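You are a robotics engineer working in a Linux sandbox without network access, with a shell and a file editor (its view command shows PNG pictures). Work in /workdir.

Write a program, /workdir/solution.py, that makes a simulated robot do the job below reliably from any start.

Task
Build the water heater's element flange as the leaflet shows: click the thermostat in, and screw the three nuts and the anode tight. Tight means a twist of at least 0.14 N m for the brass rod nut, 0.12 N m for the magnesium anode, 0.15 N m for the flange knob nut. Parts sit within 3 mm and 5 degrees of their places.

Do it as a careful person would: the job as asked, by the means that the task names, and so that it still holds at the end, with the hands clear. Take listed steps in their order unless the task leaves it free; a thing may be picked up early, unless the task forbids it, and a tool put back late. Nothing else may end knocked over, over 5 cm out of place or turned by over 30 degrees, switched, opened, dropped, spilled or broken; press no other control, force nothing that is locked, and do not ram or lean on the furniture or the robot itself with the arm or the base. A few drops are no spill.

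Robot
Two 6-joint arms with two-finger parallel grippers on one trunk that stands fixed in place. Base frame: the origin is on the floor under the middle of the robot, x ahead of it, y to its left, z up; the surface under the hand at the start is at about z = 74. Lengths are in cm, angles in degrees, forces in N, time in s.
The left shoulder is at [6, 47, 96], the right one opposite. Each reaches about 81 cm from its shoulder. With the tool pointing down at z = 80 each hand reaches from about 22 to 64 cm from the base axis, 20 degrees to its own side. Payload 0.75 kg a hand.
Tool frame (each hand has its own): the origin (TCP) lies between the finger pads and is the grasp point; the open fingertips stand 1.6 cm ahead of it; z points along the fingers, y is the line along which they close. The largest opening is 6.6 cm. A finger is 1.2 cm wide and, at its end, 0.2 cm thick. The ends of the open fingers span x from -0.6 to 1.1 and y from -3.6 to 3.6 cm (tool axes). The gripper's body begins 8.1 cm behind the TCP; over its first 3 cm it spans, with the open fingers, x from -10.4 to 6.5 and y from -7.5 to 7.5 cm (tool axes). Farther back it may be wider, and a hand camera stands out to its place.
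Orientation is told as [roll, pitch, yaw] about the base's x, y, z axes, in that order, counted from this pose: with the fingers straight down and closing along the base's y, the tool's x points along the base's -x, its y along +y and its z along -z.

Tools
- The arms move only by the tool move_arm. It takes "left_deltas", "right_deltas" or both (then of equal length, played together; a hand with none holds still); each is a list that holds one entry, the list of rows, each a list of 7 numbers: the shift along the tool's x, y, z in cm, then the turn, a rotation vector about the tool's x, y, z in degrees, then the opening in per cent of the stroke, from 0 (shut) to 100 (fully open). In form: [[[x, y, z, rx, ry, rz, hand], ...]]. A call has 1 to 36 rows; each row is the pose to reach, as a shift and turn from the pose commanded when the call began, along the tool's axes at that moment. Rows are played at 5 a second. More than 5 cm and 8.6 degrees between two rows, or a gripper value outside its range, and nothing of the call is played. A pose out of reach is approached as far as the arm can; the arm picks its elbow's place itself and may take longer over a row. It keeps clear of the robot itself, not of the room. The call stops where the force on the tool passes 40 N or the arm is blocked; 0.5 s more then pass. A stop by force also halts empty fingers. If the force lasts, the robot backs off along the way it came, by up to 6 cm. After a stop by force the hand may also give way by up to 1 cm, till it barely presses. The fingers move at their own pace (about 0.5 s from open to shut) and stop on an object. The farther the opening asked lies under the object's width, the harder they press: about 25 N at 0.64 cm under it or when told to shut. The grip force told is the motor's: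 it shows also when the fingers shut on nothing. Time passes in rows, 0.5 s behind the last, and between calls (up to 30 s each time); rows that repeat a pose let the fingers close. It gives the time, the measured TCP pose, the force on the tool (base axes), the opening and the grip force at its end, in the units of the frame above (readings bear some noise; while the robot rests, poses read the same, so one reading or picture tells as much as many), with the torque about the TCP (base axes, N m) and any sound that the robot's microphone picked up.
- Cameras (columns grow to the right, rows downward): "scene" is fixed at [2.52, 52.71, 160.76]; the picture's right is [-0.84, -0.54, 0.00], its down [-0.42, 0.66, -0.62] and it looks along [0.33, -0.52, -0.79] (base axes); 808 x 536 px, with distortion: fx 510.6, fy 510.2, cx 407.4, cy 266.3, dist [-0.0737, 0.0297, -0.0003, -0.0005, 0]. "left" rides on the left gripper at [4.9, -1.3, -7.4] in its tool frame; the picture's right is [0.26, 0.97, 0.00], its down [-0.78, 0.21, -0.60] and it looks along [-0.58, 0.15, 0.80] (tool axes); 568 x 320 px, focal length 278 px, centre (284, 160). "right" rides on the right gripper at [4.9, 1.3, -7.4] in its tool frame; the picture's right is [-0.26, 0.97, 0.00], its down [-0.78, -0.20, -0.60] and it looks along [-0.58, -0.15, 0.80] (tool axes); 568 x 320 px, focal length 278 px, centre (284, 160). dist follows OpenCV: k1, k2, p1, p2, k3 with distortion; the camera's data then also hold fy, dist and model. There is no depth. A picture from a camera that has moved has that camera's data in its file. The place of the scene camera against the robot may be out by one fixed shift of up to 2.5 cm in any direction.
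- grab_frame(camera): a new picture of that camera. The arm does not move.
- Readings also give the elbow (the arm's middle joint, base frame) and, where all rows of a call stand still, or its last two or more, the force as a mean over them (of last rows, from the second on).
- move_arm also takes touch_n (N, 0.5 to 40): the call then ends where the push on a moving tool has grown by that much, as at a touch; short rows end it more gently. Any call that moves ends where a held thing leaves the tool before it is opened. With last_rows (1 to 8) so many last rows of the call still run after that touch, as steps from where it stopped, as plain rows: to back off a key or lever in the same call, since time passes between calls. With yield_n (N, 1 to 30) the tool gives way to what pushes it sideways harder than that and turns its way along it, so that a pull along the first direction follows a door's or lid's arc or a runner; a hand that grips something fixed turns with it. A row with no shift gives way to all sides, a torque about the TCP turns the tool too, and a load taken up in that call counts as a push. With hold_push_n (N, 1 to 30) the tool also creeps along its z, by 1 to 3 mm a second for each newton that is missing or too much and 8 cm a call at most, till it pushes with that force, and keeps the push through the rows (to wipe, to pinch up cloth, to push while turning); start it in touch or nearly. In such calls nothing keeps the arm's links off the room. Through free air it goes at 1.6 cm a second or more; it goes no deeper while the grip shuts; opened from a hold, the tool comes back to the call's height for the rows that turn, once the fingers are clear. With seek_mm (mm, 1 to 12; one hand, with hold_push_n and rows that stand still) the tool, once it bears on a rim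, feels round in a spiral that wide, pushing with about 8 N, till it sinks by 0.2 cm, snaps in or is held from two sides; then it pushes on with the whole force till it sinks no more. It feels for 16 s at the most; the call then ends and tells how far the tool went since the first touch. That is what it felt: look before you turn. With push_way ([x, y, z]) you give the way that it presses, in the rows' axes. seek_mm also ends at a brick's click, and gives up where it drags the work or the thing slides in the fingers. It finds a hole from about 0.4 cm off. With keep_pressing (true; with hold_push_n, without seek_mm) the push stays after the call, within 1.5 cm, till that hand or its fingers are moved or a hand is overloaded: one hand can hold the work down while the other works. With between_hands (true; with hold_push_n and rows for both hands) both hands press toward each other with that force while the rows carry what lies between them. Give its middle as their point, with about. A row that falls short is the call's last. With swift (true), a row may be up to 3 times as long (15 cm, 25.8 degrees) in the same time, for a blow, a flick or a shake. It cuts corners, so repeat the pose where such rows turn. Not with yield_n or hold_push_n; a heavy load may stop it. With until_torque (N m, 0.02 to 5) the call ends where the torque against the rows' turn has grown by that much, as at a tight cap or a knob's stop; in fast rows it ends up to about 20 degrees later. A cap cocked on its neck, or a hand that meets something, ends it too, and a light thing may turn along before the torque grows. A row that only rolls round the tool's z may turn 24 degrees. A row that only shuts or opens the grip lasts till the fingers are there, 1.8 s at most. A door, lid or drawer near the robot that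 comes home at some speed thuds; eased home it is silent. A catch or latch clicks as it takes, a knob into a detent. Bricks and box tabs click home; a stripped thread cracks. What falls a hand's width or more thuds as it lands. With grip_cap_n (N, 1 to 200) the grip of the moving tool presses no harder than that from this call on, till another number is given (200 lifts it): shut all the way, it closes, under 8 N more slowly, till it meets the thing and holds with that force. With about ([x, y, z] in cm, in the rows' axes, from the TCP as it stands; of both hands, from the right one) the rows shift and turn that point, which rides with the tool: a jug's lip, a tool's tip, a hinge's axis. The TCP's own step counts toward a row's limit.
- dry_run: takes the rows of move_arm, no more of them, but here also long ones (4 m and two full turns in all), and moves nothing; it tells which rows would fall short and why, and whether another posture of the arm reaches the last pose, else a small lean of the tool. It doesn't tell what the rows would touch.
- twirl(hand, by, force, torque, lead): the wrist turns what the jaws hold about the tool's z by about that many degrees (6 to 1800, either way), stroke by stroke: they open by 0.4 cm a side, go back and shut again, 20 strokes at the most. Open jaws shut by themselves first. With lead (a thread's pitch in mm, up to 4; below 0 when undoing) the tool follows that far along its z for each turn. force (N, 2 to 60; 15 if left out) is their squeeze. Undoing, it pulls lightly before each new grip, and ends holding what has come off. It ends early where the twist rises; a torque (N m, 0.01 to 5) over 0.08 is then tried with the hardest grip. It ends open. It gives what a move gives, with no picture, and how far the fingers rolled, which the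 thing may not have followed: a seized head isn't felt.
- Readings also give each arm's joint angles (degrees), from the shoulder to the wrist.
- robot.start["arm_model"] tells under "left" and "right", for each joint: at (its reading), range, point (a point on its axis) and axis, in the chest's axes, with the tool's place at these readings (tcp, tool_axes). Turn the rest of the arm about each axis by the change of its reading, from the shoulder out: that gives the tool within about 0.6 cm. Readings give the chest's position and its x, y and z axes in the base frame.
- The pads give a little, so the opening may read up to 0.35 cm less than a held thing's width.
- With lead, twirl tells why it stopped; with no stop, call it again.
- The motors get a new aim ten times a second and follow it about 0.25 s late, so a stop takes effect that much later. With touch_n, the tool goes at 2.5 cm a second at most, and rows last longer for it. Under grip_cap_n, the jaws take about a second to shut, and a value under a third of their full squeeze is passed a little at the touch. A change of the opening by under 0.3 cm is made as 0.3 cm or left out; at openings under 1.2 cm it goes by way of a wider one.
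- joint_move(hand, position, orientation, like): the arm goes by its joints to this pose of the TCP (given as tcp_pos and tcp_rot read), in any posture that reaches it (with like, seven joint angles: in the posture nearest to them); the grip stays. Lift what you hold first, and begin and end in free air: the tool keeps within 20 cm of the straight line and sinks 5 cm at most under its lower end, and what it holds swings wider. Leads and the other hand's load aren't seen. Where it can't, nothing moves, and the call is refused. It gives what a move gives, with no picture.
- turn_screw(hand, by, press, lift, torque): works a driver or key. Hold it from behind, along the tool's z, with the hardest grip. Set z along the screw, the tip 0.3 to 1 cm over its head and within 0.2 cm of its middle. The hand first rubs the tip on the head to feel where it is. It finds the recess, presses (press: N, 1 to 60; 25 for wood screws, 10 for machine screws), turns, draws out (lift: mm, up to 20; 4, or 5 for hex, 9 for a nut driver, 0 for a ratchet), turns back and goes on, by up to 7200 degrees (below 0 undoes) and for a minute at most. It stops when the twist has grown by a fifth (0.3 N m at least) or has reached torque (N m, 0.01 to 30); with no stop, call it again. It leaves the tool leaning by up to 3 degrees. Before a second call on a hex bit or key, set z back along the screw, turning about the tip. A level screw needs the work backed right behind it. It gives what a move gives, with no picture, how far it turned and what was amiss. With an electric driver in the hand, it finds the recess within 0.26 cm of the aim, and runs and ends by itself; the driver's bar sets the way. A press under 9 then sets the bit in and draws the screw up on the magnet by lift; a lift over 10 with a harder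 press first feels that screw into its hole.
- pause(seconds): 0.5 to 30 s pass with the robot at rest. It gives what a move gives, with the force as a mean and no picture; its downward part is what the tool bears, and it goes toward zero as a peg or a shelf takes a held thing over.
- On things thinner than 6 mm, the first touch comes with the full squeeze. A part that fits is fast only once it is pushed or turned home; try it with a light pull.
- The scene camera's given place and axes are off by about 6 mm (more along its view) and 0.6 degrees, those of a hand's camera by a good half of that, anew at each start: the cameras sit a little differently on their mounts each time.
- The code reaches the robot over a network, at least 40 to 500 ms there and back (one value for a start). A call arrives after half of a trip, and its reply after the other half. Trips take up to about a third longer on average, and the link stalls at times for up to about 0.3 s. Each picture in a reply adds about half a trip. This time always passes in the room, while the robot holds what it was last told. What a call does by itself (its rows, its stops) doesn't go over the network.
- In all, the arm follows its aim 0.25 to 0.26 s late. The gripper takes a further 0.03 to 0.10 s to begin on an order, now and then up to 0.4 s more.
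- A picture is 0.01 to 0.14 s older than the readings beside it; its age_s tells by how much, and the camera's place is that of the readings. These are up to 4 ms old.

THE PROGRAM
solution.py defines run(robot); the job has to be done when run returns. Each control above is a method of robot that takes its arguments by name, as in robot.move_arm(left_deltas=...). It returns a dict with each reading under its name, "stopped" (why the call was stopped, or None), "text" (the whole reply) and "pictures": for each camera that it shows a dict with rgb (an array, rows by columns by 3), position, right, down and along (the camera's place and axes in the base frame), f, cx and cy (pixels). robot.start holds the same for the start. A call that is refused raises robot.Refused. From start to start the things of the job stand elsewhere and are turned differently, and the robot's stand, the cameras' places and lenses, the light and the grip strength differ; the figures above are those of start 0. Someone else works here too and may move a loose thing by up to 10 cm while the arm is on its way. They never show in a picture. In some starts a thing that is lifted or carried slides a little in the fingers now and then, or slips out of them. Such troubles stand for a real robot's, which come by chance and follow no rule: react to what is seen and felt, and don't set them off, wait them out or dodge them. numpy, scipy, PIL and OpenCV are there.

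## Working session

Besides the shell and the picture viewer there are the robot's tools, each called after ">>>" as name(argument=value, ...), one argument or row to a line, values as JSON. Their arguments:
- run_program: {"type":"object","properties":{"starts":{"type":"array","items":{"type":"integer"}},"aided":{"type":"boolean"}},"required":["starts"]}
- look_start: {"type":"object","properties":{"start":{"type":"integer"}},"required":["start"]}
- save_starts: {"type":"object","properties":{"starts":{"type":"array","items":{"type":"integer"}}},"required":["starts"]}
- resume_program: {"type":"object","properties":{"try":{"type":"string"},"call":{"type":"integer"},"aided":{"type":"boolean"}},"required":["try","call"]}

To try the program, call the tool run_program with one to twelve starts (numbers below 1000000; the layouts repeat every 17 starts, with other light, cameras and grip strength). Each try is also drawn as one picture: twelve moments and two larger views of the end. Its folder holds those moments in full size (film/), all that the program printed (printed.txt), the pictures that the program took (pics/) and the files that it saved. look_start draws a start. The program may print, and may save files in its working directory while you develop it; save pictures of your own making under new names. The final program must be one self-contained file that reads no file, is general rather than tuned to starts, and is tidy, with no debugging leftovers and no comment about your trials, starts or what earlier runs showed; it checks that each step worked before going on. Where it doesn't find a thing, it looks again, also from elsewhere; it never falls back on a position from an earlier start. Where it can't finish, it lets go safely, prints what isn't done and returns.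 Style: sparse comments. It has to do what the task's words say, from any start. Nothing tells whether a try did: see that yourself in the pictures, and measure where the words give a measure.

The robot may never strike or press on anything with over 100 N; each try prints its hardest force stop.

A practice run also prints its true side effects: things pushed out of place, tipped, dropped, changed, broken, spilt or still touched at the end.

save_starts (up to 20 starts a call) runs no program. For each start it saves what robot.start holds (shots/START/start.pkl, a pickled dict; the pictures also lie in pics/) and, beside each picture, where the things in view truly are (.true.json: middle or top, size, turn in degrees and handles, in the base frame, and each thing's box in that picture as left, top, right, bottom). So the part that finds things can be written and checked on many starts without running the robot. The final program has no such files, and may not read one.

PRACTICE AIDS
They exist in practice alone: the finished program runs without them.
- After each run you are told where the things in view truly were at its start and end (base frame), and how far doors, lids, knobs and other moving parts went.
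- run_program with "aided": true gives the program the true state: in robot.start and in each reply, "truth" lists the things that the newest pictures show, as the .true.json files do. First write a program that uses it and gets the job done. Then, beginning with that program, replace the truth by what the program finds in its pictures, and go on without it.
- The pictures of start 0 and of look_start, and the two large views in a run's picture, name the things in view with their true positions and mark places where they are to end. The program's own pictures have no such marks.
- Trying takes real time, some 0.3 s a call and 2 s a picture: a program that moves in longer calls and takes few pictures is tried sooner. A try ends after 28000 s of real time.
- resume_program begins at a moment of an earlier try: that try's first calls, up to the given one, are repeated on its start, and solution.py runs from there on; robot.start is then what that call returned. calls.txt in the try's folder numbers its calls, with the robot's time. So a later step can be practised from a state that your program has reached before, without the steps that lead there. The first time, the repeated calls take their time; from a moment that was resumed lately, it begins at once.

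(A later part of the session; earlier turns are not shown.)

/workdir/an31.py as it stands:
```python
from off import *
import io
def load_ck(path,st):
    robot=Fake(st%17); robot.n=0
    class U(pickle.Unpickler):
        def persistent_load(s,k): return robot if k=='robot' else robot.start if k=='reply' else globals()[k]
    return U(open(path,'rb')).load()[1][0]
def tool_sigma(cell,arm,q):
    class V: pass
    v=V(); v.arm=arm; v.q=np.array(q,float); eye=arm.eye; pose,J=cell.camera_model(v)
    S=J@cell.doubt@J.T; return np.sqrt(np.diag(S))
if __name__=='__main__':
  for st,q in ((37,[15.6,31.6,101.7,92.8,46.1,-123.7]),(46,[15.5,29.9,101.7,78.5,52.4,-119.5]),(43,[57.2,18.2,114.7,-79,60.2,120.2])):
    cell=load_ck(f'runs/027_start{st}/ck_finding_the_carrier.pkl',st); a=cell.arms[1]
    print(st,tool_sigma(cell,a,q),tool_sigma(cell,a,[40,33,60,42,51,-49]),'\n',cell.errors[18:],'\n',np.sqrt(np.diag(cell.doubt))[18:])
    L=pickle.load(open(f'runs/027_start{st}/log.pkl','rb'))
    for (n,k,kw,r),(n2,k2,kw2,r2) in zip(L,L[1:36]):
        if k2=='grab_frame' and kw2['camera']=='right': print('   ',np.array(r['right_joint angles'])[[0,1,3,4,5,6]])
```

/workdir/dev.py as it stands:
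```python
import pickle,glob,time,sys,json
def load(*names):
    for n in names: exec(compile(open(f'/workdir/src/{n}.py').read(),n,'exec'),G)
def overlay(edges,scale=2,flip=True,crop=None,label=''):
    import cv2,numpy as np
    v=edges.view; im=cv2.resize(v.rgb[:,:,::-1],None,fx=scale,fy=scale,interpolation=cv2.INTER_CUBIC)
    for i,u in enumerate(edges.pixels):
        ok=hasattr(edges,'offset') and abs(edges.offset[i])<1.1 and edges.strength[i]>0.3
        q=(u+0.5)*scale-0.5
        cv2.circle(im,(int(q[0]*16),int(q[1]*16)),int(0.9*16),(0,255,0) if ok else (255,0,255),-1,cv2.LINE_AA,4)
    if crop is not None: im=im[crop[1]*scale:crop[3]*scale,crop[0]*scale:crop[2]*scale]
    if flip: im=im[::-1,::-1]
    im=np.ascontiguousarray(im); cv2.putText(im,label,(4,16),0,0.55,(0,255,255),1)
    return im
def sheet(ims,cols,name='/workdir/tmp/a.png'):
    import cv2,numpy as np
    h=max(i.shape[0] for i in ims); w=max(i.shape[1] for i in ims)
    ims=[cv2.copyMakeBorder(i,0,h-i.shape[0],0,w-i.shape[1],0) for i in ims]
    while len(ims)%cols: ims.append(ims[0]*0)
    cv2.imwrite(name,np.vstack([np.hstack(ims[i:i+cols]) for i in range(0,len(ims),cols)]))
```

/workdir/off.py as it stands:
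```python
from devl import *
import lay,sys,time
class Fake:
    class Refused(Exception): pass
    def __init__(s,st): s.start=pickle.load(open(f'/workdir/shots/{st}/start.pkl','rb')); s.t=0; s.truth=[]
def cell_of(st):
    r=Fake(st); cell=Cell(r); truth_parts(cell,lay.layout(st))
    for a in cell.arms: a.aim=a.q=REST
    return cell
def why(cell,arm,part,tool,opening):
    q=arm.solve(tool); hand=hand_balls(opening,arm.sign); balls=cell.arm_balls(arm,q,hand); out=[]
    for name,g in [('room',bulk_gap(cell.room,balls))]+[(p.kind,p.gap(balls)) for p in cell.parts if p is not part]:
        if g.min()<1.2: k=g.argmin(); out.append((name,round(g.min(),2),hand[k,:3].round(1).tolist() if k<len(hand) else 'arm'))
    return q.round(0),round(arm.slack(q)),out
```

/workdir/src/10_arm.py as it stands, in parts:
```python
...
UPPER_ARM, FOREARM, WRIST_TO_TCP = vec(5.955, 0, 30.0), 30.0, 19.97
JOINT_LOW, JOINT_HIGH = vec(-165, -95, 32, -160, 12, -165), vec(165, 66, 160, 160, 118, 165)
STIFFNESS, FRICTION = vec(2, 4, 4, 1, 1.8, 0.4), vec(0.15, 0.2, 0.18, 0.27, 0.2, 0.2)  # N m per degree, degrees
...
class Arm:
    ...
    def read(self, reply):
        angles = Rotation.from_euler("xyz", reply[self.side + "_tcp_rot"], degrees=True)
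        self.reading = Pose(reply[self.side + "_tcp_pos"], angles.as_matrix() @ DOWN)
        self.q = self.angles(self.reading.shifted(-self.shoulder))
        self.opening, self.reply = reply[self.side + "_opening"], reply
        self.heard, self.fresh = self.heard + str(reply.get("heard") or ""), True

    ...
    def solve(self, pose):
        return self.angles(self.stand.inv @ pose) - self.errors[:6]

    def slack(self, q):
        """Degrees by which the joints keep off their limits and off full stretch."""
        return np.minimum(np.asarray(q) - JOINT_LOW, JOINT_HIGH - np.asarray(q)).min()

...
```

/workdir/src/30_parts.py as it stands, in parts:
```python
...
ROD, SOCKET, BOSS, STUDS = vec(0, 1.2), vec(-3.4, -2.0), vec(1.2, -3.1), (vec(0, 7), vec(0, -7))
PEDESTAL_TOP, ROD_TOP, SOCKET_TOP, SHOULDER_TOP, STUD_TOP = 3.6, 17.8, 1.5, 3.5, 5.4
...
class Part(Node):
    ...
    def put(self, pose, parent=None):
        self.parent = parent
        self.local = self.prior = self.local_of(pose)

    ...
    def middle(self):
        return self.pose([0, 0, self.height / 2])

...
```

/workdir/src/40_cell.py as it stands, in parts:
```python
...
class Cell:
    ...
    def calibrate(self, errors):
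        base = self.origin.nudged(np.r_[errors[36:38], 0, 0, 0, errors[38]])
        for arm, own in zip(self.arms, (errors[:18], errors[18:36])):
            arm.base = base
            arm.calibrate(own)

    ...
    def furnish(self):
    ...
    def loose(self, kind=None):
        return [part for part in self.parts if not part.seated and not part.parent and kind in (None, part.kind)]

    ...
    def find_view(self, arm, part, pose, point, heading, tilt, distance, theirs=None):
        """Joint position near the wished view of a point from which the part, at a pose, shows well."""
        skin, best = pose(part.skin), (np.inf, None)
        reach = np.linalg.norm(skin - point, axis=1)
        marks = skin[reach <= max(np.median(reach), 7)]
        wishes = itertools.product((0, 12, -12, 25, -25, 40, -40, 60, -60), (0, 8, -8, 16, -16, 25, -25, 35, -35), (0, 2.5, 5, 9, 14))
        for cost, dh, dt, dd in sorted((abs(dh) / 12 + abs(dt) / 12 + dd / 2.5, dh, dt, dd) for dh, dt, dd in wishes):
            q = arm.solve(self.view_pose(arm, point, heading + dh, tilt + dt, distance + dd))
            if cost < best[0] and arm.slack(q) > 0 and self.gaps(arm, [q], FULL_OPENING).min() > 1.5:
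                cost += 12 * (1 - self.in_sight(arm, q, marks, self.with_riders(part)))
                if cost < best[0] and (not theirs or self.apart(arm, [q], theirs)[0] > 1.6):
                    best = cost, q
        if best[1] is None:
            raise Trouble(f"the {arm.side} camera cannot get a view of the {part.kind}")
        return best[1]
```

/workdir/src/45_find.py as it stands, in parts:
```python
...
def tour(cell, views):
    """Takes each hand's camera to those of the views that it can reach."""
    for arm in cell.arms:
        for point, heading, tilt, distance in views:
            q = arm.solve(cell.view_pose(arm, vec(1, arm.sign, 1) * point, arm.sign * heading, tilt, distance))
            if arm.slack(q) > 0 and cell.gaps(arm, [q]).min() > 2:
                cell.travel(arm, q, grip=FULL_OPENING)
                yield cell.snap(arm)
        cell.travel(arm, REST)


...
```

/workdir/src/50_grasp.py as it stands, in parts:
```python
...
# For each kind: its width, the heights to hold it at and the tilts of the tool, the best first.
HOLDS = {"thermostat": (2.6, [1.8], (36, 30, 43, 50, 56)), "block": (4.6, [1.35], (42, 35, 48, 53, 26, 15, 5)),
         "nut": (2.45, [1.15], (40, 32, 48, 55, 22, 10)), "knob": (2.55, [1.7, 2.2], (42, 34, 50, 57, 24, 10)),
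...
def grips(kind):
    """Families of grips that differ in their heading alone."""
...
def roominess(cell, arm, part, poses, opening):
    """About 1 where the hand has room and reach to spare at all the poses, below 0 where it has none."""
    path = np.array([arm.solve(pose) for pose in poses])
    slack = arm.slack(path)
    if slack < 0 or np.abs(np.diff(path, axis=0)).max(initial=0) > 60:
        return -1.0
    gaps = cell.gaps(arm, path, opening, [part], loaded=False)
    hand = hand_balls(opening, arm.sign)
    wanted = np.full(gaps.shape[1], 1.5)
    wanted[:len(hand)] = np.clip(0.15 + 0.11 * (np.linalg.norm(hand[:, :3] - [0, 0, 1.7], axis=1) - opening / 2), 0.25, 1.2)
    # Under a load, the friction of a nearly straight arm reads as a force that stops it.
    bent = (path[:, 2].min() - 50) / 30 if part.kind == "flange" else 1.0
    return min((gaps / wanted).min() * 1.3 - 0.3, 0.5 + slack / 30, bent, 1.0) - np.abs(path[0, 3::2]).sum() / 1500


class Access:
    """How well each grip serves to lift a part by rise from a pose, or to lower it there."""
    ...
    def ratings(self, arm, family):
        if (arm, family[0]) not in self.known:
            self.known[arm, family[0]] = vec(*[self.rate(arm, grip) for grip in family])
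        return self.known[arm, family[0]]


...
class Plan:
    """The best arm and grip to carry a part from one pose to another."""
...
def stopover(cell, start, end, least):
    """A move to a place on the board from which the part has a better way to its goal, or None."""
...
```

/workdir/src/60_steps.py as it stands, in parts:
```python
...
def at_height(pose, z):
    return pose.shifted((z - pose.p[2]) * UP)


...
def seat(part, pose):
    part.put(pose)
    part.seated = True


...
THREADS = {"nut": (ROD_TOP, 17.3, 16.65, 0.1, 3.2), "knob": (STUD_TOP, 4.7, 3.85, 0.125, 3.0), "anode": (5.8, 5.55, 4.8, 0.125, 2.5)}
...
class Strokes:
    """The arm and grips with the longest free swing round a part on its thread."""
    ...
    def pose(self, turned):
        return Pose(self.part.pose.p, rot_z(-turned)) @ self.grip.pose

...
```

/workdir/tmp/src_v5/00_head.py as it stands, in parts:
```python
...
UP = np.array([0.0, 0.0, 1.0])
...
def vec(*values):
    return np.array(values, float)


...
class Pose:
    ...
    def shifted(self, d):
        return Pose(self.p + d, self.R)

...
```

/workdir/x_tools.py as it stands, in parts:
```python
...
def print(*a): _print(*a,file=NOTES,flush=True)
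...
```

```bash
cd /workdir; awk '/===== flange/,/===== knob nut 1/' runs/028_start53/notes.txt | cut -c1-170 | grep -v "inspect\|align"; awk '/===== anode/,/Trace/' runs/028_start53/notes.txt | cut -c1-170 | grep -v "inspect" | head -42
```

```text
===== flange 681.4
 689 #405/136 seen 0.74 err [ 0.07 -0.13 -0.1 ] yaw -165.8/193.0 lean 0.4/0 [  3.37 -21.02  -0.1 ]
 689 #405/136 plan flange 0.71 right -180 20 -240.00 [  0.15 -22.     0.  ]
 700 #407/137 pre 0.86 err [ 0.02 -0.06 -0.09] yaw -166.9/193.0 lean 0.5/0
 705 #410/137 shut 5.31 [ 0.03  0.04  0.04  0.19 -0.15 -0.07]
 707 #412/138 held 0.74 err [-0.06 -0.07 -0.07] yaw -166.6/193.0 lean 0.7/0
 713 #414/139 carried 0.80 err [ 0.08 -0.24 -0.17] yaw -59.1/-60.0 lean 1.5/1
 729 #423/142 seen 0.85 err [ 0.07 -0.16 -0.1 ] yaw -59.0/-60.0 lean 0.4/0 [  0.08 -22.02  -0.09]
 729 #423/142 plan flange 0.76 right 30 82 30.00 [0.  0.  3.5]
 740 #425/143 pre 0.85 err [ 0.16 -0.19 -0.12] yaw -58.6/-60.0 lean 0.1/0
 744 #428/143 shut 5.31 [ 0.04 -0.04  0.03 -0.21  0.25  0.18]
 746 #430/144 held 0.79 err [ 0.   -0.18 -0.13] yaw -59.5/-61.0 lean 0.4/1
 757 #435/146 over 0.66 err [-0.03  0.06 -0.02] yaw 0.3/-2.0 lean 1.3/1 [-0.1   0.33 17.78  1.26 -0.25  0.27]
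 773 #448/152 stage 0.65 err [ 0.01 -0.04 -0.11] yaw -0.3/-1.0 lean 1.6/2 [ 0.2   0.05 10.79  0.67 -1.42 -0.32]
 775 #449/152 lower 14.20 0 [-0.08  0.04 10.74  0.19  0.25 -0.23] 5.31 F[0.9, 1.8, -11.7] M[-0.05, -0.1, -0.01]
 775 #451/154 stage 0.64 err [-0.06  0.04 -0.13] yaw -0.1/-1.0 lean 0.2/1 [ 0.04  0.06 10.87  0.17  0.03 -0.07]
 777 #452/154 lower 11.70 0 [ 0.11  0.08  8.54  0.59 -0.02 -0.12] 5.31 F[-0.3, 0.7, -4.2] M[0.04, 0.15, 0.07]
 777 #454/156 stage 0.64 err [ 0.02  0.01 -0.1 ] yaw 0.1/-1.0 lean 0.6/1 [0.07 0.07 8.6  0.41 0.4  0.09]
 781 #455/156 lower 6.30 0 [ 0.13  0.09  3.03  0.28 -0.39 -0.19] 5.31 F[0.3, 0.2, -3.1] M[-0.06, 0.22, 0.02]
 781 #457/158 stage 0.73 err [-0.04  0.05 -0.15] yaw -0.2/-1.0 lean 0.4/1 [ 0.11  0.07  3.05  0.16 -0.38 -0.22]
 783 #458/158 lower 4.10 0 [ 0.21  0.12  0.9   0.4  -0.51  0.01] 5.31 F[-2.1, -1.4, -4.0] M[-0.17, 0.25, 0.01]
 783 #460/160 stage 0.69 err [-0.08 -0.02 -0.11] yaw 0.2/-1.0 lean 0.3/1 [ 0.07  0.08  0.99 -0.01  0.32  0.17]
 785 #461/160 lower 3.00 0 [ 0.19  0.14 -0.18  0.21 -0.79 -0.04] 5.31 F[-3.7, -8.5, -2.0] M[-0.2, 0.26, 0.01]
 790 #466/162 placed (289.17 0.77) err [-0.03  0.02 -0.18] yaw -0.1/-1.0 lean 0.5/0 [ 0.12  0.07 -0.08 -0.32 -0.37 -0.06]
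CHECKPOINT flange call 466
===== gasket 790.6
 801 #470/165 seen 0.92 err [ 0.08 -0.25 -0.06] yaw -0.1/79.0 lean 8.6/9 [ -3.83 -45.93  -0.05]
 801 #470/165 plan gasket 0.81 right -100 42 70.00 [0.12 0.07 4.45]
 809 #473/166 pre 0.92 err [ 0.08  0.03 -0.15] yaw -0.0/79.0 lean 8.7/9
 813 #476/166 shut 0.73 [-0.05 -0.05 -0.09  0.07  0.08 -0.1 ]
 815 #478/167 held 0.98 err [ 0.02 -0.05 -0.11] yaw -0.5/79.0 lean 9.2/9
 828 #483/169 over 0.85 err [ 0.06  0.03 -0.02] yaw 172.0/254.0 lean 1.4/1 [-0.55 -0.57 17.53 -1.31  0.47  1.97]
 836 #490/173 over 0.83 err [ 0.03  0.01 -0.16] yaw 170.0/252.0 lean 0.7/1 [-0.39 -0.28  2.39 -0.71  0.21  0.01]
 858 #508/181 check 0.62 err [ 0.06 -0.04 -0.22] yaw 170.4/252.0 lean 0.9/1 [-0.04 -0.01 -0.37  0.29 -0.87  0.38]
 863 #513/183 placed (71.88 0.76) err [ 0.11 -0.04 -0.15] yaw 170.0/253.0 lean 0.6/0 [-0.01 -0.01 -0.    0.08  0.59  0.  ]
CHECKPOINT gasket call 513
===== knob nut 1 863.2
===== anode 1595.4
1600 #964/354 seen 0.76 err [-0.    0.07 -0.18] yaw -0.1/0.0 lean 0.4/0 [  8.98 -35.71  -0.13]
1600 #964/354 plan anode 0.94 right 20 32 50.00 [ 1.31 -3.03  5.55]
1604 #967/355 pre 0.84 err [ 0.04  0.03 -0.2 ] yaw 0.0/0.0 lean 0.4/0
1609 #970/355 shut 1.99 [ 0.04  0.08  0.   -0.14 -0.3   0.19]
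1612 #972/356 held 0.80 err [ 0.02  0.04 -0.15] yaw 0.0/0.0 lean 0.5/1
1618 #976/358 over 0.87 err [ 0.09  0.08 -0.11] yaw 30.2/30.0 lean 0.4/1 [-0.27 -0.13  3.19  0.13  0.36  0.16]
1624 #981/360 align 0.82 err [0.03 0.1  0.  ] yaw 30.1/36.0 lean 0.3/1 [ 0.04  0.04  0.8  -0.23 -0.1   0.12]
1626 #982/360 plain [ 0.1   0.1  -0.13  0.03 -0.08 -0.12] 1.99 F[-1.6, -3.1, 6.2] M[-0.15, 0.27, -0.03]
1627 #985/362 check 0.84 err [ 0.1  0.1 -0.1] yaw 30.1/36.0 lean 1.0/0 [-0.12 -0.14 -0.1  -0.72  0.76  0.13]
1630 #986/362 pull [-0.06 -0.09  0.97 -0.54  0.57  0.  ] 1.99 F[1.1, -0.1, -3.9] M[0.08, -0.08, -0.01]
1631 #989/364 over 0.86 err [ 0.01  0.14 -0.05] yaw 30.1/36.0 lean 1.0/2 [ 0.31  0.02  1.65  0.48 -0.87  0.13]
1639 #995/366 align 0.83 err [-0.01  0.12 -0.06] yaw 30.0/36.0 lean 0.9/0 [-0.22 -0.21  0.64 -0.73  0.45  0.04]
1647 #1001/368 align 0.83 err [-0.01  0.14 -0.06] yaw 30.0/36.0 lean 0.7/1 [-0.02 -0.16  0.64 -0.54  0.4   0.01]
1650 #1004/370 align 0.82 err [ 0.    0.14 -0.04] yaw 30.0/36.0 lean 0.3/1 [ 0.04 -0.02  0.96 -0.33  0.1   0.03]
1652 #1005/370 plain [ 0.07  0.05 -0.11 -0.09  0.03 -0.2 ] 1.99 F[-0.9, -2.1, 5.5] M[-0.22, 0.27, -0.02]
1654 #1008/372 check 0.82 err [-0.08  0.17 -0.1 ] yaw 30.0/36.0 lean 1.2/0 [-0.17 -0.16 -0.1  -0.75  0.91 -0.01]
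1656 #1009/372 pull [-0.05 -0.08  0.93 -0.5   0.58  0.08] 1.99 F[0.2, 0.3, -3.0] M[0.05, -0.12, 0.02]
1657 #1012/374 over 0.83 err [-0.    0.13 -0.05] yaw 30.0/36.0 lean 0.7/1 [ 0.16  0.07  1.55  0.22 -0.65  0.02]
1665 #1018/376 align 0.82 err [ 0.02  0.1  -0.06] yaw 29.9/36.0 lean 0.2/1 [ 0.17 -0.03  0.95 -0.23  0.04 -0.07]
1667 #1019/376 plain [ 0.57  0.56  0.38  0.81 -0.69  0.06] 1.99 F[3.0, 3.0, 10.3] M[-0.15, 0.18, -0.03]
1669 #1022/378 check 0.83 err [-0.07  0.14  0.  ] yaw 30.0/37.0 lean 1.7/1 [ 0.13 -0.07  0.41 -1.43  0.89  0.03]
1671 #1023/378 pull [-0.11 -0.04  0.86 -0.56  0.19  0.29] 1.99 F[1.3, 2.7, -3.4] M[-0.05, -0.05, 0.01]
1672 #1026/380 over 0.87 err [-0.01  0.17 -0.  ] yaw 29.7/36.0 lean 0.3/1 [ 0.21 -0.12  1.6   0.05 -0.32 -0.29]
1676 #1030/382 align 0.85 err [-0.07  0.12 -0.07] yaw 29.8/36.0 lean 0.2/1 [-0.15  0.11  0.93 -0.04  0.17 -0.17]
1679 #1031/382 plain [ 0.06  0.15 -0.11  0.24 -0.02 -0.37] 1.99 F[0.4, -0.2, 7.5] M[-0.16, 0.23, 0.04]
1680 #1034/384 check 0.84 err [-0.06  0.17 -0.08] yaw 29.4/36.0 lean 1.0/0 [-0.12 -0.15 -0.08 -0.7   0.74 -0.58]
1682 #1035/384 pull [ 0.01 -0.04  0.96 -0.48  0.39 -0.1 ] 1.99 F[0.9, 0.9, -3.2] M[0.1, -0.05, 0.0]
1683 #1038/386 over 0.86 err [ 0.1   0.12 -0.06] yaw 30.1/37.0 lean 0.9/2 [ 0.16  0.21  1.64  0.65 -0.66  0.08]
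1692 #1044/388 align 0.81 err [ 0.1   0.11 -0.07] yaw 30.1/37.0 lean 0.2/1 [-0.15 -0.14  0.93 -0.18  0.08  0.11]
1694 #1045/388 plain [ 0.12  0.11 -0.11  0.3  -0.16 -0.03] 1.99 F[2.4, 0.8, 7.5] M[-0.04, 0.18, -0.03]
1695 #1048/390 check 0.85 err [ 0.02  0.06 -0.07] yaw 29.9/37.0 lean 0.8/0 [-0.12 -0.13 -0.06 -0.52  0.54 -0.09]
1697 #1049/390 pull [-0.05 -0.    0.93 -0.49  0.3   0.02] 1.99 F[2.9, 3.0, -2.5] M[-0.09, 0.12, -0.02]
1699 #1052/392 over 0.82 err [ 0.17 -0.04 -0.04] yaw 30.4/37.0 lean 1.6/2 [ 0.5   0.19  1.67  0.67 -1.48  0.41]
1707 #1058/394 align 0.78 err [ 0.17 -0.06 -0.07] yaw 30.0/37.0 lean 0.4/0 [-0.01  0.13  0.93 -0.09  0.39 -0.04]
1714 #1063/396 align 0.79 err [ 0.18 -0.01 -0.1 ] yaw 30.1/37.0 lean 0.4/0 [-0.09  0.08  1.   -0.05  0.4   0.09]
1716 #1064/396 plain [ 0.28  0.59  0.36  0.89 -0.33  0.23] 1.99 F[2.1, 3.1, 9.8] M[-0.13, 0.2, 0.02]
1718 #1067/398 check 0.75 err [ 0.15 -0.1  -0.  ] yaw 30.2/37.0 lean 1.2/1 [-0.13  0.09  0.4  -0.72  0.99  0.17]
1720 #1068/398 pull [-0.   -0.08  0.99 -0.43  0.59  0.07] 1.99 F[-0.2, 1.2, -4.2] M[0.06, -0.09, 0.0]
Attempt 1: the anode does not go on
1721 #1069/398 TROUBLE the anode does not go on
1728 #1076/401 over 0.85 err [ 0.1  -0.02 -0.07] yaw 30.1/37.0 lean 2.4/2 [-0.52 -0.63  3.14 -1.82  1.56  0.11]
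```

```bash
cd /workdir; grep -h "check\|pull" runs/028_start62/notes.txt runs/028_start53/notes.txt | awk '$1>1180 && $1<1400' | cut -c1-140 | head -14; awk '/===== knob nut 2/,/===== anode/' runs/028_start53/notes.txt | grep "turns\|twist\|strokes\|plan" | cut -c1-170; cat > an37.py <<'EOF'
from an31 import *
cell=load_ck('runs/028_start61/ck_block_1.pkl',61); print(cell.leaflet_span)
part=max(cell.loose('block'),key=lambda p:p.middle[0]); print(part.pose.p)
goal=Pose([*ROD,6.2])
start,end=Access(cell,part,part.pose),Access(cell,part,goal,ROD_TOP+3.2-goal.p[2])
for arm in cell.arms:
    for fam in grips('block'):
        r=start.ratings(arm,fam); e=end.ratings(arm,fam)
        g=fam[r.argmax()] if r.max()>-1 else max(fam,key=lambda g:arm.slack(arm.solve(part.pose@g.pose)))
        print(arm.side,g.tilt,g.heading,'%.2f %.2f'%(r.max(),e.max()),why(cell,arm,part,part.pose@g.pose,g.opening),arm.slack(arm.solve(part.pose.shifted(3*UP)@g.pose)))
EOF
python an37.py
```

```text
1224 #647/236 check 0.64 err [-0.01 -0.   -0.16] yaw 30.4/-45.0 lean 0.3/0 [-0.01 -0.01 -0.16 -0.14 -0.25  0.37]
1227 #648/236 pull [ 0.05  0.06  1.16  0.35  0.28 -0.12] 2.44 F[0.3, -0.3, -4.4] M[-0.07, -0.11, 0.06]
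1240 #660/242 check 0.63 err [ 0.03 -0.06 -0.1 ] yaw 29.9/-45.0 lean 0.4/2 [-0.07  0.03 -0.   -0.39  0.07 -0.05]
1244 #661/242 pull [ 0.03  0.12  1.04  0.39  0.13 -0.31] 2.44 F[1.0, -0.4, -4.0] M[-0.09, -0.1, 0.01]
1267 #679/250 check 0.63 err [ 0.07  0.03 -0.17] yaw 29.9/-44.0 lean 0.3/1 [-0.03  0.03 -0.07  0.13  0.22 -0.07]
1271 #680/250 pull [ 0.01  0.03  1.15  0.36  0.08 -0.19] 2.44 F[2.0, -1.4, -3.2] M[-0.08, -0.09, 0.07]
1301 #702/260 check 0.66 err [-0.07  0.01 -0.14] yaw 30.3/-42.0 lean 0.3/0 [-0.05  0.02 -0.14  0.27  0.02  0.31]
1304 #703/260 pull [ 0.04  0.04  1.31  0.09 -0.15 -0.2 ] 2.44 F[3.5, -2.1, -2.4] M[-0.05, -0.07, 0.05]
1315 #714/266 check 0.66 err [-0.09  0.11 -0.16] yaw 30.1/-41.0 lean 0.1/2 [-0.17  0.11  0.24  0.01 -0.08  0.09]
1318 #715/266 pull [-0.19  0.23  1.02  0.58  0.47 -0.45] 2.4 F[1.4, -1.1, -3.6] M[-0.09, -0.09, 0.01]
1333 #727/272 check 0.73 err [-0.11  0.02 -0.19] yaw 29.5/-32.0 lean 1.0/0 [-0.08  0.04 -0.19  0.84 -0.5  -0.54]
1336 #728/272 pull [-0.06  0.05  1.24  0.24 -0.19 -0.27] 2.32 F[2.6, -1.2, -3.5] M[-0.08, -0.09, 0.05]
1370 #747/279 check 0.65 err [-0.09  0.11 -0.16] yaw 30.2/-30.0 lean 0.2/0 [-0.17  0.11 -0.16  0.18  0.1   0.21]
1373 #748/279 pull [-0.06  0.07  1.07  0.49  0.22 -0.26] 2.3 F[1.8, -1.5, -3.0] M[-0.11, -0.13, 0.0]
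1378 #826/304 plan knob 0.80 right 130 34 80.00 [ 0.  -7.   4.7]
1518 #930/346 strokes right 130 70 34
1523 #934/347 turns 0.65 err [ 0.02 -0.13 -0.11] yaw -0.0/240.0 lean 0.0/0 [ 0.04 -7.03  4.59] (184.62 0.69) [-0.04 -0.04  0.  ] [-0.66  0.59 -0.74]
1541 #938/348 turns 0.61 err [-0.07 -0.01  0.01] yaw 0.0/94.0 lean 0.0/0 [-0.03 -7.01  4.21] (173.40 0.70) [-0.01  0.06  0.07] [-0.7   0.51 -0.63]
1560 #942/349 turns 0.62 err [-0.05 -0.04 -0.05] yaw 0.0/154.0 lean 0.0/0 [-0.   -7.04  3.85] (169.66 0.72) [0.04 0.1  0.05] [-0.73  0.49 -0.82]
1566 #944/350 turns 0.61 err [ 0.04 -0.02 -0.08] yaw 0.0/147.0 lean 0.0/0 [-0.01 -7.02  3.82] (148.42 0.67) [-0.05  0.13  0.08] [-0.78  0.41 -1.24]
1573 #947/350 twist 14.02 [-0.04  0.02  0.05] 2.29 F[-4.5, -1.6, -3.3] M[0.17, -0.29, -0.34] stopped in row 6 (right hand): the torque grew by the amount asked; the comma
1579 #952/351 turns 0.57 err [ 0.05  0.03 -0.07] yaw 0.0/136.0 lean 0.0/0 [-0.01 -6.98  3.83] (188.00 0.73) [-0.03  0.04  0.02] [-0.79  0.3  -1.29]
1586 #955/351 twist 14.83 [-0.01 -0.07  0.2 ] 2.29 F[-3.2, -0.8, -3.8] M[0.17, -0.3, -0.35] stopped in row 6 (right hand): the torque grew by the amount asked; the comman
1593 #960/352 turns 0.52 err [ 0.04  0.03 -0.06] yaw 0.0/136.0 lean 0.0/0 [-0.02 -6.98  3.84] (193.92 0.74) [-0.1   0.12 -0.08] [-0.82  0.25 -1.36]
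[-18, 32]
[13.62 -3.89  0.  ]
left 42 -180 -1.00 0.92 (array([  35.,   82.,   11.,   24.,  122., -140.]), -21, [('carrier', np.float64(0.65), [2.0, 4.6, -5.6]), ('block', np.float64(1.17), [2.0, 4.6, -5.6])]) -20.808200688785334
left 35 -180 -1.03 0.93 (array([  36.,   81.,   11.,   19.,  117., -141.]), -21, [('room', np.float64(1.18), [0.7, 3.2, 1.6]), ('carrier', np.float64(0.18), [0.7, 3.2, 1.6]), ('block', np.float64(0.33), [2.0, 4.6, -5.6])]) -20.808200688785334
left 48 -40 -1.06 0.84 (array([42., 73., 34., -4., 26.,  1.]), -7, [('room', np.float64(0.52), [0.7, -3.2, 1.6]), ('carrier', np.float64(0.58), [5.8, -1.5, -8.6]), ('block', np.float64(0.73), [5.8, -1.5, -8.6])]) -2.9578192296251586
left 53 -40 -1.09 0.80 (array([42., 70., 43., -6., 15.,  2.]), -4, [('room', np.float64(0.54), [0.7, -3.2, 1.6]), ('carrier', np.float64(0.34), [5.8, -1.5, -8.6]), ('block', np.float64(0.8), [5.8, -1.5, -8.6])]) -0.27517570994317
left 26 -180 -1.12 0.63 (array([  37.,   79.,   11.,   14.,  111., -142.]), -21, [('room', np.float64(0.72), [0.7, 3.2, 1.6]), ('carrier', np.float64(-0.83), [-1.0, 6.4, -9.3]), ('block', np.float64(-0.47), [0.6, 4.5, -4.5])]) -20.808200688785334
left 15 -180 -1.15 -1.15 (array([  39.,   78.,   11.,    7.,  103., -142.]), -21, [('room', np.float64(0.43), [0.7, 3.2, 1.6]), ('carrier', np.float64(-0.78), [1.0, 4.0, -1.5]), ('block', np.float64(-1.52), [-0.3, 4.4, -3.4])]) -20.808200688785334
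left 5 -180 -1.18 -1.18 (array([  41.,   78.,   11.,    1.,   95., -141.]), -21, [('room', np.float64(0.38), [0.7, 3.2, 1.6]), ('carrier', np.float64(-1.21), [-0.6, 3.8, -0.7]), ('block', np.float64(-1.84), [-1.0, 4.2, -2.4])]) -20.808200688785334
left 70 -50 -1.25 0.60 (array([  38.,   71.,   53.,  135.,   18., -145.]), -5, [('room', np.float64(-1.98), [5.8, -1.5, -8.6]), ('carrier', np.float64(-0.82), [5.8, -1.5, -8.6]), ('block', np.float64(-0.96), [1.0, -6.4, -9.3])]) -0.34580652085776364
left 90 -50 -1.25 -0.01 (array([  38.,   80.,   49.,  158.,   42., -166.]), -14, [('room', np.float64(-5.59), [5.8, -1.5, -8.6]), ('carrier', np.float64(-2.29), [-0.3, 0.0, -12.0]), ('block', np.float64(-0.49), [-1.0, -6.4, -9.3])]) -8.648618803456657
left 110 -170 -1.25 -1.25 (array([ 31.,  96.,  11.,  99., 142., -94.]), -30, [('room', np.float64(-0.01), [-0.3, 0.0, -22.0]), ('carrier', np.float64(0.51), [1.0, 6.4, -9.3]), ('nut', np.float64(0.52), 'arm')]) -27.89329508671466
left 135 110 -1.25 -1.25 (array([  46.,  100.,   11., -148.,  150.,   47.]), -34, [('room', np.float64(-5.39), [-0.3, 0.0, -22.0]), ('carrier', np.float64(-3.49), 'arm')]) -32.59657114772192
right 42 40 -1.00 0.94 (array([41., 70., 38., -4., 30., -4.]), -4, [('room', np.float64(0.51), [0.7, 3.2, 1.6])]) -0.11976631657704218
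right 35 -180 -1.03 0.94 (array([  36.,   81.,   11.,   16.,  116., -143.]), -21, [('room', np.float64(1.14), [0.7, 3.2, 1.6]), ('flange', np.float64(-1.46), [-0.3, 0.0, -12.0])]) -21.120193101285217
right 48 40 -1.06 0.84 (array([41., 66., 48., -3., 17., -4.]), 0, [('room', np.float64(0.52), [0.7, 3.2, 1.6])]) 3.294304871099534
right 53 30 -1.09 0.80 (array([ 44.,  66.,  52., -51.,  13.,  50.]), 0, [('room', np.float64(0.54), [0.7, 3.2, 1.6]), ('carrier', np.float64(0.34), [5.8, 1.5, -8.6]), ('block', np.float64(1.18), [1.0, 6.4, -9.3])]) 2.989960891685742
right 26 -180 -1.12 -1.12 (array([  37.,   80.,   11.,   11.,  110., -144.]), -21, [('room', np.float64(0.71), [0.7, 3.2, 1.6]), ('flange', np.float64(-2.1), [1.0, 6.4, -9.3])]) -21.120193101285217
right 15 -180 -1.15 -1.15 (array([  39.,   79.,   11.,    4.,  102., -144.]), -21, [('room', np.float64(0.43), [0.7, 3.2, 1.6]), ('carrier', np.float64(0.9), [0.8, -3.4, 0.6]), ('flange', np.float64(-2.75), [1.0, 6.4, -9.3])]) -21.120193101285217
right 5 -180 -1.18 -1.18 (array([  40.,   78.,   11.,   -2.,   94., -143.]), -21, [('room', np.float64(0.4), [0.7, 3.2, 1.6]), ('carrier', np.float64(-0.19), [0.8, -3.3, 1.1]), ('flange', np.float64(-1.78), [1.0, 6.4, -9.3])]) -21.120193101285217
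right 70 30 -1.25 0.55 (array([  44.,   67.,   62., -151.,   21.,  150.]), -1, [('room', np.float64(-1.98), [5.8, 1.5, -8.6]), ('carrier', np.float64(-0.82), [5.8, 1.5, -8.6]), ('block', np.float64(1.02), [-1.0, 6.4, -9.3])]) 3.2603242075407195
right 90 30 -1.25 -0.04 (array([  45.,   76.,   58., -166.,   46.,  164.]), -10, [('room', np.float64(-5.59), [5.8, 1.5, -8.6]), ('carrier', np.float64(-1.89), [1.0, 0.9, -9.3]), ('flange', np.float64(-1.02), [1.0, -4.6, -9.3])]) -6.161063362418389
right 110 40 -1.25 -1.25 (array([  41.,   94.,   36.,  174.,   59., -182.]), -28, [('room', np.float64(-7.49), [-0.3, 0.0, -17.0]), ('carrier', np.float64(-1.46), [-1.5, 4.5, -7.0]), ('gasket', np.float64(-0.16), 'arm'), ('flange', np.float64(-1.31), [-2.3, -2.6, -9.6])]) -20.212948257788113
right 135 -160 -1.25 -1.25 (array([ 38., 101.,  11., 149., 153., -37.]), -35, [('room', np.float64(-5.62), [-0.3, 0.0, -22.0]), ('gasket', np.float64(0.94), 'arm'), ('flange', np.float64(-3.77), 'arm')]) -33.13931062915239
```

```bash
cd /workdir; python - <<'EOF'
import pickle
s=pickle.load(open('shots/0/start.pkl','rb'))
m=s['arm_model']['right']
print(m.keys() if isinstance(m,dict) else type(m))
for k,v in m.items():
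    if k=='joints':
        for j in v: print(j['range'],j['at'])
EOF
cat t4.py; cat t7.py | head -30
```

```text
dict_keys(['at', 'range', 'point', 'axis', 'slides', 'tcp', 'tool_axes'])
from off import *
def goals(cell):
    yield kind(cell,'thermostat')[0],Pose([*SOCKET,1.0]),1.5,None
    for n,b in enumerate(sorted(kind(cell,'block'),key=lambda p:-p.pose.p[1])): yield b,Pose([*ROD,3.6+2.6*n]),ROD_TOP,None
    yield kind(cell,'nut')[0],Pose([*ROD,17.3]),ROD_TOP,Pose([*ROD,16.6])
    yield kind(cell,'flange')[0],Pose([0,0,3.5]),19,None
    yield kind(cell,'gasket')[0],Pose([0,0,4.45]),19.1,Pose([0,0,3.75])
    for k,s in zip(sorted(kind(cell,'knob'),key=lambda p:-p.pose.p[1]),STUDS): yield k,Pose([*s,4.8]),5.4,Pose([*s,3.75])
    yield kind(cell,'anode')[0],Pose([*BOSS,5.3]),5.8,None
for st in map(int,sys.argv[1:]):
    cell=cell_of(st); t=time.time(); out=f'{st} {cell.C[:2]}'
    for part,goal,entry,final in goals(cell):
        p=Plan(cell,part,part.pose,goal,entry+3.2-goal.p[2])
        out+=' | %s %.2f'%(part.kind[:2],p.score)+(' %s t%d h%d'%(p.arm.side[0],p.grip.tilt,wrap(p.goal.yaw+p.grip.heading)) if p.score>-1 else '')
        part.put(final or goal)
    print(out,'%.0fs'%(time.time()-t))
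from off import *
import sys
for st in map(int,sys.argv[1:]):
    cell=cell_of(st); T=lay.layout(st)
    if st==8: cell.leaflet_span=[-19,32]; cell.furnish()
    for p in cell.parts:
        p.seated=p.kind in('carrier','cup','tray')
    for t in T:
        if t['tilt']>60:
            p=min(cell.loose(),key=lambda p:np.linalg.norm(p.middle-(vec(*t['centre'])-cell.C)))
            out=0 if p.middle[0]>0 else 180
            p.put(resting(p,p.middle,rot_z(out)@rot_y(90))); lying=p
    jobs={4:[('thermostat',Pose([*SOCKET,1.0]),1.5)],9:[('flange',Pose([0,0,3.5]),19)]}.get(st) or [(lying.kind,Pose([*(ROD if lying.kind=='nut' else STUDS[1]),THREADS[lying.kind][1]]),THREADS[lying.kind][0])]
    for kind,goal,entry in jobs:
        part=cell.loose(kind)[0] if st in (4,9) else lying
        if kind=='knob':
            for p in cell.loose():
                if p.kind=='flange': seat(p,Pose([0,0,3.5]))
                elif p.kind in('block','nut','gasket','thermostat'): cell.parts.remove(p)
        for k in range(3):
            t0=time.time(); start,end=Access(cell,part,part.pose),Access(cell,part,goal,entry+3.2-goal.p[2]); plan=Plan(start,end,0.1)
            print(st,kind,part.pose.p,'direct',round(plan.score,2),plan.arm and (plan.arm.side,plan.grip.heading,plan.grip.tilt),'%.0fs'%(time.time()-t0))
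            if plan.score>=0.4: break
            move=stopover(cell,start,end,plan.score+0.15*bool(plan.arm))
            print('   move',move and (round(move.score,2),move.arm.side,move.grip.heading,move.grip.tilt,move.goal.p,move.goal.R[:,2],round(move.goal.yaw)),'%.0fs'%(time.time()-t0))
            if not move: break
            part.put(move.goal)
```

```bash
cd /workdir; python - <<'EOF'
import pickle
s=pickle.load(open('shots/0/start.pkl','rb'))
print(s['arm_model']['right']['range'])
EOF
git status 2>/dev/null | head -1; grep -h "plan " runs/028_start*/notes.txt | awk '{print $4,$5}' | sort -k2 -n | head -12 | tr '\n' ';'; grep -B3 -A14 "TROUBLE the left arm stopped" runs/028_start5[13]/notes.txt | cut -c1-190 | sed 's/runs.028_start//; s/notes.txt//'; grep -B6 -A8 "not where it was" runs/028_start62/notes.txt | cut -c1-170 | head -22
```

```text
[[-175.0, 175.0], [-104.0, 70.0], [0.0, 0.0], [2.0, 178.0], [-175.0, 175.0], [-105.0, 126.0], [-175.0, 175.0]]
block 0.41;thermostat 0.41;thermostat 0.42;thermostat 0.43;flange 0.47;thermostat 0.47;thermostat 0.48;gasket 0.49;thermostat 0.54;flange 0.57;nut 0.59;block 0.61;51/- 433 #218/70 pre 0.56 err [-0.09 -0.06 -0.01] yaw -0.0/139.0 lean 0.0/0
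51/- 438 #221/70 shut 4.52 [ 0.12 -0.01  0.05  0.05 -0.08  0.09]
51/-Attempt 1: the left arm stopped: stopped in row 5 (left hand): the held thing left the tool; the commanded pose is now the measured one
51/: 441 #222/70 TROUBLE the left arm stopped: stopped in row 5 (left hand): the held thing left the tool; the commanded pose is now the measured one
51/- 454 #231/72 inspect block left 0.52 err [-0.02  0.12 -0.04] yaw 0.0/140.0 lean 0.0/0 [ 2.58 37.92 -0.04]
51/- 454 #231/73 seen 0.52 err [-0.02  0.12 -0.04] yaw 0.0/140.0 lean 0.0/0 [ 2.58 37.92 -0.04]
51/- 454 #231/73 plan block 0.89 left -130 42 -70.00 [ 0.   1.2 14. ]
51/- 462 #234/74 pre 0.56 err [-0.08 -0.05 -0.01] yaw 0.0/140.0 lean 0.0/0
51/- 467 #237/74 shut 4.52 [ 0.03 -0.12 -0.03 -0.36 -0.1   0.04]
51/- 469 #239/75 held 0.64 err [-0.17 -0.09 -0.03] yaw -0.1/140.0 lean 0.3/0
51/- 477 #243/77 over 0.59 err [ 0.   -0.24 -0.05] yaw 59.7/200.0 lean 0.5/1 [-0.31 -0.03  6.85  0.04  0.54 -0.28]
51/- 484 #248/79 align 0.59 err [ 0.02 -0.15 -0.08] yaw 60.0/201.0 lean 0.2/1 [0.02 0.05 4.52 0.18 0.1  0.01]
51/- 488 #249/79 plain [-0.01 -0.14  3.21  0.15 -0.    0.05] 4.52 F[0.6, -0.8, 1.9] M[0.11, 0.08, -0.07]
51/- 488 #251/81 check 0.58 err [-0.03 -0.19 -0.06] yaw 60.1/201.0 lean 0.1/1 [-0.03 -0.09  3.24  0.1  -0.11  0.1 ]
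51/- 492 #252/81 lower 13.70 0.00 [-0.01 -0.16 -0.08 -0.1  -0.2  -0.05] 4.52 F[0.8, -0.3, 3.0] M[0.03, 0.05, -0.09]
51/- 496 #257/83 placed (144.37 0.75) err [-0.02 -0.   -0.05] yaw 60.0/200.0 lean 0.2/0 [-0.02  0.   -0.05  0.16  0.12 -0.  ]
51/-CHECKPOINT block_5 call 257
51/-===== rod nut 496.6
--
53/- 141 #73/15 pre 0.67 err [-0.04  0.01 -0.1 ] yaw -0.0/249.0 lean 0.0/0
53/- 145 #76/15 shut 4.41 [ 0.11 -0.1   0.06 -0.17 -0.33 -0.01]
53/-Attempt 1: the left arm stopped: stopped in row 5 (left hand): the held thing left the tool; the commanded pose is now the measured one
53/: 147 #77/15 TROUBLE the left arm stopped: stopped in row 5 (left hand): the held thing left the tool; the commanded pose is now the measured one
53/- 159 #86/17 inspect block left 0.49 err [-0.1   0.1  -0.07] yaw -0.0/-24.0 lean 0.0/0 [-5.5  17.   -0.07]
53/- 159 #86/18 seen 0.49 err [-0.1   0.1  -0.07] yaw -0.0/-24.0 lean 0.0/0 [-5.5  17.   -0.07]
53/- 159 #86/18 plan block 0.89 left -160 42 -80.00 [0.  1.2 3.6]
53/- 166 #89/19 pre 0.54 err [-0.18 -0.07 -0.17] yaw -0.0/-24.0 lean 0.0/0
53/- 171 #92/19 shut 4.39 [ 0.06  0.04 -0.04  0.08 -0.03  0.34]
53/- 172 #94/20 held 0.64 err [-0.13 -0.04 -0.1 ] yaw -0.3/-24.0 lean 0.3/0
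53/- 183 #98/22 over 0.63 err [-0.12 -0.14 -0.1 ] yaw 79.6/56.0 lean 0.5/0 [-0.01 -0.15 17.4  -0.24 -0.4  -0.36]
53/- 187 #102/24 align 0.57 err [-0.07 -0.1  -0.08] yaw 79.7/56.0 lean 0.3/1 [ 0.03  0.   14.92  0.33 -0.1  -0.28]
53/- 190 #103/24 plain [-0.09  0.05 13.52  0.34 -0.07 -0.23] 4.39 F[0.7, -1.1, 2.4] M[0.11, 0.08, -0.08]
53/- 190 #105/26 check 0.65 err [-0.05 -0.1  -0.07] yaw 79.8/56.0 lean 0.3/1 [-0.05 -0.09 13.53  0.21 -0.13 -0.24]
53/- 195 #106/26 lower 3.30 0.00 [-0.05  0.01 -0.05  0.01 -0.06  0.15] 4.39 F[-1.6, 0.9, 4.0] M[0.0, 0.04, -0.11]
53/- 199 #111/28 placed (138.47 0.76) err [-0.04  0.05 -0.12] yaw 80.0/56.0 lean 0.4/0 [-0.04  0.04 -0.12 -0.42  0.07  0.01]
53/-CHECKPOINT block_1 call 111
53/-===== block 2 199.8
CHECKPOINT block_4 call 236
===== block 5 431.3
 438 #239/79 inspect block left 0.74 err [ 0.1   0.05 -0.1 ] yaw -0.0/72.0 lean 0.1/0 [-16.2   36.25  -0.1 ]
 438 #239/80 seen 0.74 err [ 0.1   0.05 -0.1 ] yaw -0.0/72.0 lean 0.1/0 [-16.2   36.25  -0.1 ]
 438 #239/80 plan block 0.88 left -130 42 -40.00 [ 0.   1.2 14. ]
 447 #242/81 pre 0.13 err [-0.6   9.11 -0.06] yaw -0.0/68.0 lean 0.1/0
Attempt 1: the block is not where it was
 447 #242/81 TROUBLE the block is not where it was
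 455 #246/82 inspect block left
 469 #251/83 inspect block left 0.65 err [-0.02  0.07 -0.07] yaw -0.0/68.0 lean 0.1/0 [-16.12  26.67  -0.07]
 469 #251/84 seen 0.65 err [-0.02  0.07 -0.07] yaw -0.0/68.0 lean 0.1/0 [-16.12  26.67  -0.07]
 469 #251/84 plan block 0.89 left -150 42 -40.00 [ 0.   1.2 14. ]
 478 #254/85 pre 0.79 err [-0.25 -0.01 -0.13] yaw -0.0/68.0 lean 0.2/0
 484 #257/85 shut 4.44 [-0.08  0.04 -0.06  0.06  0.24 -0.1 ]
 485 #259/86 held 0.77 err [-0.16 -0.08 -0.08] yaw -0.1/68.0 lean 0.2/0
 497 #263/88 over 0.69 err [ 0.08 -0.06 -0.1 ] yaw 110.2/179.0 lean 0.4/1 [-0.22  0.25  7.    0.39 -0.13  0.23]
```

```bash
cd /workdir; python - <<'EOF'
def sub(f,a,b,n=1):
    s=open(f).read(); assert s.count(a)>=1,(f,a); open(f,'w').write(s.replace(a,b) if n==0 else s.replace(a,b,n))
sub('src/10_arm.py','vec(-165, -95, 32, -160, 12, -165), vec(165, 66, 160, 160, 118, 165)','vec(-168, -98, 28, -163, 9, -168), vec(168, 69.5, 163, 163, 121, 168)')
sub('src/50_grasp.py','0.5 + slack / 30','0.4 + slack / 30')
sub('src/50_grasp.py','"block": (4.6, [1.35],','"block": (4.6, [1.35, 2.0],')
sub('src/40_cell.py','if cost < best[0] and arm.slack(q) > 0 and','if cost < best[0] and arm.slack(q) > 3 and')
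sub('src/45_find.py','if arm.slack(q) > 0 and cell.gaps','if arm.slack(q) > 3 and cell.gaps')
EOF
cat > t10.py <<'EOF'
from off import *
import sys
rng=np.random.default_rng(int(sys.argv[1]))
for st in map(int,sys.argv[2:]) if sys.argv[2:] else range(17):
    cell=cell_of(st); t0=time.time(); out=f'{st}'
    cell.errors[:6]=rng.normal(0,1,6)*cell.arms[0].spread[:6]; cell.errors[18:24]=rng.normal(0,1,6)*cell.arms[0].spread[:6]; cell.calibrate(cell.errors)
    cell.leaflet_span=[-22,30]; cell.furnish()
    for p in cell.parts:
        if p.kind in('cup','tray'): p.seated=True
    jobs=[('thermostat',Pose([*SOCKET,1.0]),1.5)]+[('block',Pose([*ROD,3.6+2.6*n]),ROD_TOP) for n in range(5)]+[('nut',Pose([*ROD,17.3]),ROD_TOP),('flange',None,0),('gasket',Pose([0,0,4.45]),19.1)]+[('knob',Pose([*s,4.7]),5.4) for s in STUDS]+[('anode',Pose([*BOSS,5.5]),5.9)]
    for kind,goal,entry in jobs:
        if kind=='flange': seat(cell.loose(kind)[0],Pose([0,0,3.5])); continue
        part=min(cell.loose(kind),key=lambda p:np.linalg.norm(p.middle-goal.p))
        for k in range(3):
            start,end=Access(cell,part,part.pose),Access(cell,part,goal,entry+3.2-goal.p[2]); plan=Plan(start,end,0.1)
            move=plan.score<0.4 and k<2 and kind!='anode' and stopover(cell,start,end,plan.score+0.15*bool(plan.arm))
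            if not move: break
            out+=' (%.2f)'%move.score; part.put(move.goal)
        out+=' %s%.2f'%(kind[0],plan.score)
        seat(part,at_height(goal,3.75) if kind=='gasket' else goal)
        if kind in THREADS:
            try: S=Strokes(cell,part); out+='/%s%d'%(S.arm.side[0],S.swing)
            except Trouble: out+='/NONE'
    print(out,'%.0fs'%(time.time()-t0),flush=True)
EOF
(python t10.py 1 0 1 2 3 4 5 6 7 8 > tmp/a.txt &  python t10.py 1 9 10 11 12 13 14 15 16 > tmp/b.txt; wait); cat tmp/a.txt tmp/b.txt
```

```text
Traceback (most recent call last):
  File "/workdir/t10.py", line 24, in <module>
    print(out,'%.0fs'%(time.time()-t0),flush=True)
    ~~~~~^^^^^^^^^^^^^^^^^^^^^^^^^^^^^^^^^^^^^^^^^
TypeError: print() got an unexpected keyword argument 'flush'
Traceback (most recent call last):
  File "/workdir/t10.py", line 24, in <module>
    print(out,'%.0fs'%(time.time()-t0),flush=True)
    ~~~~~^^^^^^^^^^^^^^^^^^^^^^^^^^^^^^^^^^^^^^^^^
TypeError: print() got an unexpected keyword argument 'flush'
```

```bash
cd /workdir; cat devl.py; sed -i 's/,flush=True)/)/' t10.py; (python t10.py 1 0 1 2 3 4 5 6 7 8 > tmp/a.txt &  python t10.py 1 9 10 11 12 13 14 15 16 > tmp/b.txt; wait); cat tmp/a.txt tmp/b.txt
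```

```text
import dev,glob,os; from dev import *; dev.G=globals(); load(*[os.path.basename(f)[:-3] for f in sorted(glob.glob('/workdir/src/*.py'))]); exec(open('/workdir/x_tools.py').read())
def unpack(e,sigma=None):
    pic=dict(e['pic']); pic['rgb']=cv2.imdecode(pic['rgb'],1); v=View(pic,Node(Pose(*e['cam']),sigma))
    v.others=[Node(Pose(*e['other']),screens=hand_screens(e.get('other_opening',6.6)))]; v.e=e; v.opening=e['opening']
    if 'eye' in e: v.hand=Node(Pose(*e['eye']).inv,parent=v.node,screens=hand_screens(e['opening']))
    v.arm=True
    return v
0 (0.89) t0.91 b0.90 b0.89 b0.90 b0.77 b0.89 n0.89/r70 g0.80 k0.82/l70 k0.88/r70 a0.93/l70 10s
1 t0.46 b0.90 b0.89 b0.89 b0.89 b0.89 n0.38/l70 g0.84 k0.89/l70 k0.85/r70 a0.94/l70 8s
2 t0.41 b0.88 b0.89 b0.88 b0.77 b0.85 n0.89/r70 g0.85 k0.88/l70 k0.77/r70 a0.94/l70 9s
3 t0.45 b0.89 b0.89 b0.90 b0.87 b0.88 n0.89/l70 g0.49 k0.73/l70 k0.10/r70 a0.92/r70 8s
4 (0.88) t0.81 b0.86 b0.90 b0.89 b0.88 b0.89 n0.92/r70 g0.72 k0.90/l70 k0.89/r70 a0.96/r70 8s
5 t0.45 b0.60 b0.91 b0.88 b0.89 b0.89 n0.86/r70 g0.85 k0.89/l70 k0.89/r70 a0.94/l70 9s
6 t0.43 b0.89 b0.88 b0.89 b0.89 b0.77 n0.89/r70 g0.85 k0.89/l70 k0.89/r70 a0.94/l70 10s
7 t0.49 b0.89 b0.90 b0.89 b0.89 b0.88 n0.91/l70 g0.83 (0.79) k0.89/l70 k0.88/r70 a0.94/l70 10s
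8 t0.51 b0.89 b0.92 b0.89 b0.88 b0.85 n0.91/l70 g0.85 k0.89/l70 k0.10/r70 a0.94/r70 8s
9 (0.86) t0.91 b0.88 b0.88 b0.89 b0.89 b0.88 n0.89/r70 g0.76 (0.37) k0.88/l70 k0.89/r70 a0.93/l70 14s
10 t0.46 b0.89 b0.43 b0.89 b0.77 b0.85 n0.89/l70 g0.84 k0.89/l70 k0.88/r70 a0.94/l70 8s
11 (0.88) t0.62 b0.65 b0.89 b0.89 b0.89 b0.88 n0.85/l70 g0.49 k0.91/l70 k0.89/r70 a0.93/r70 7s
12 t0.42 b0.89 b0.89 b0.89 b0.89 b0.88 n0.86/l70 g0.82 (0.89) k0.90/l70 k0.88/r70 a0.94/l70 10s
13 (0.80) t0.89 b0.88 b0.89 b0.89 b0.88 b0.85 n0.88/r70 g0.85 k0.89/l70 k0.89/r70 a0.93/l70 10s
14 t0.44 b0.89 b0.89 b0.88 b0.79 b0.89 n0.90/r70 g0.85 k0.90/l70 k0.85/r70 a0.94/l70 8s
15 (0.88) t0.89 b0.44 b0.89 b0.90 b0.89 b0.89 n0.90/l70 g0.84 k0.90/l70 k0.88/r70 a0.95/l70 8s
16 t0.54 b0.72 b0.90 b0.88 b0.90 b0.89 n0.89/l70 g0.85 k0.71/l70 k0.88/r70 a0.93/r70 8s
```

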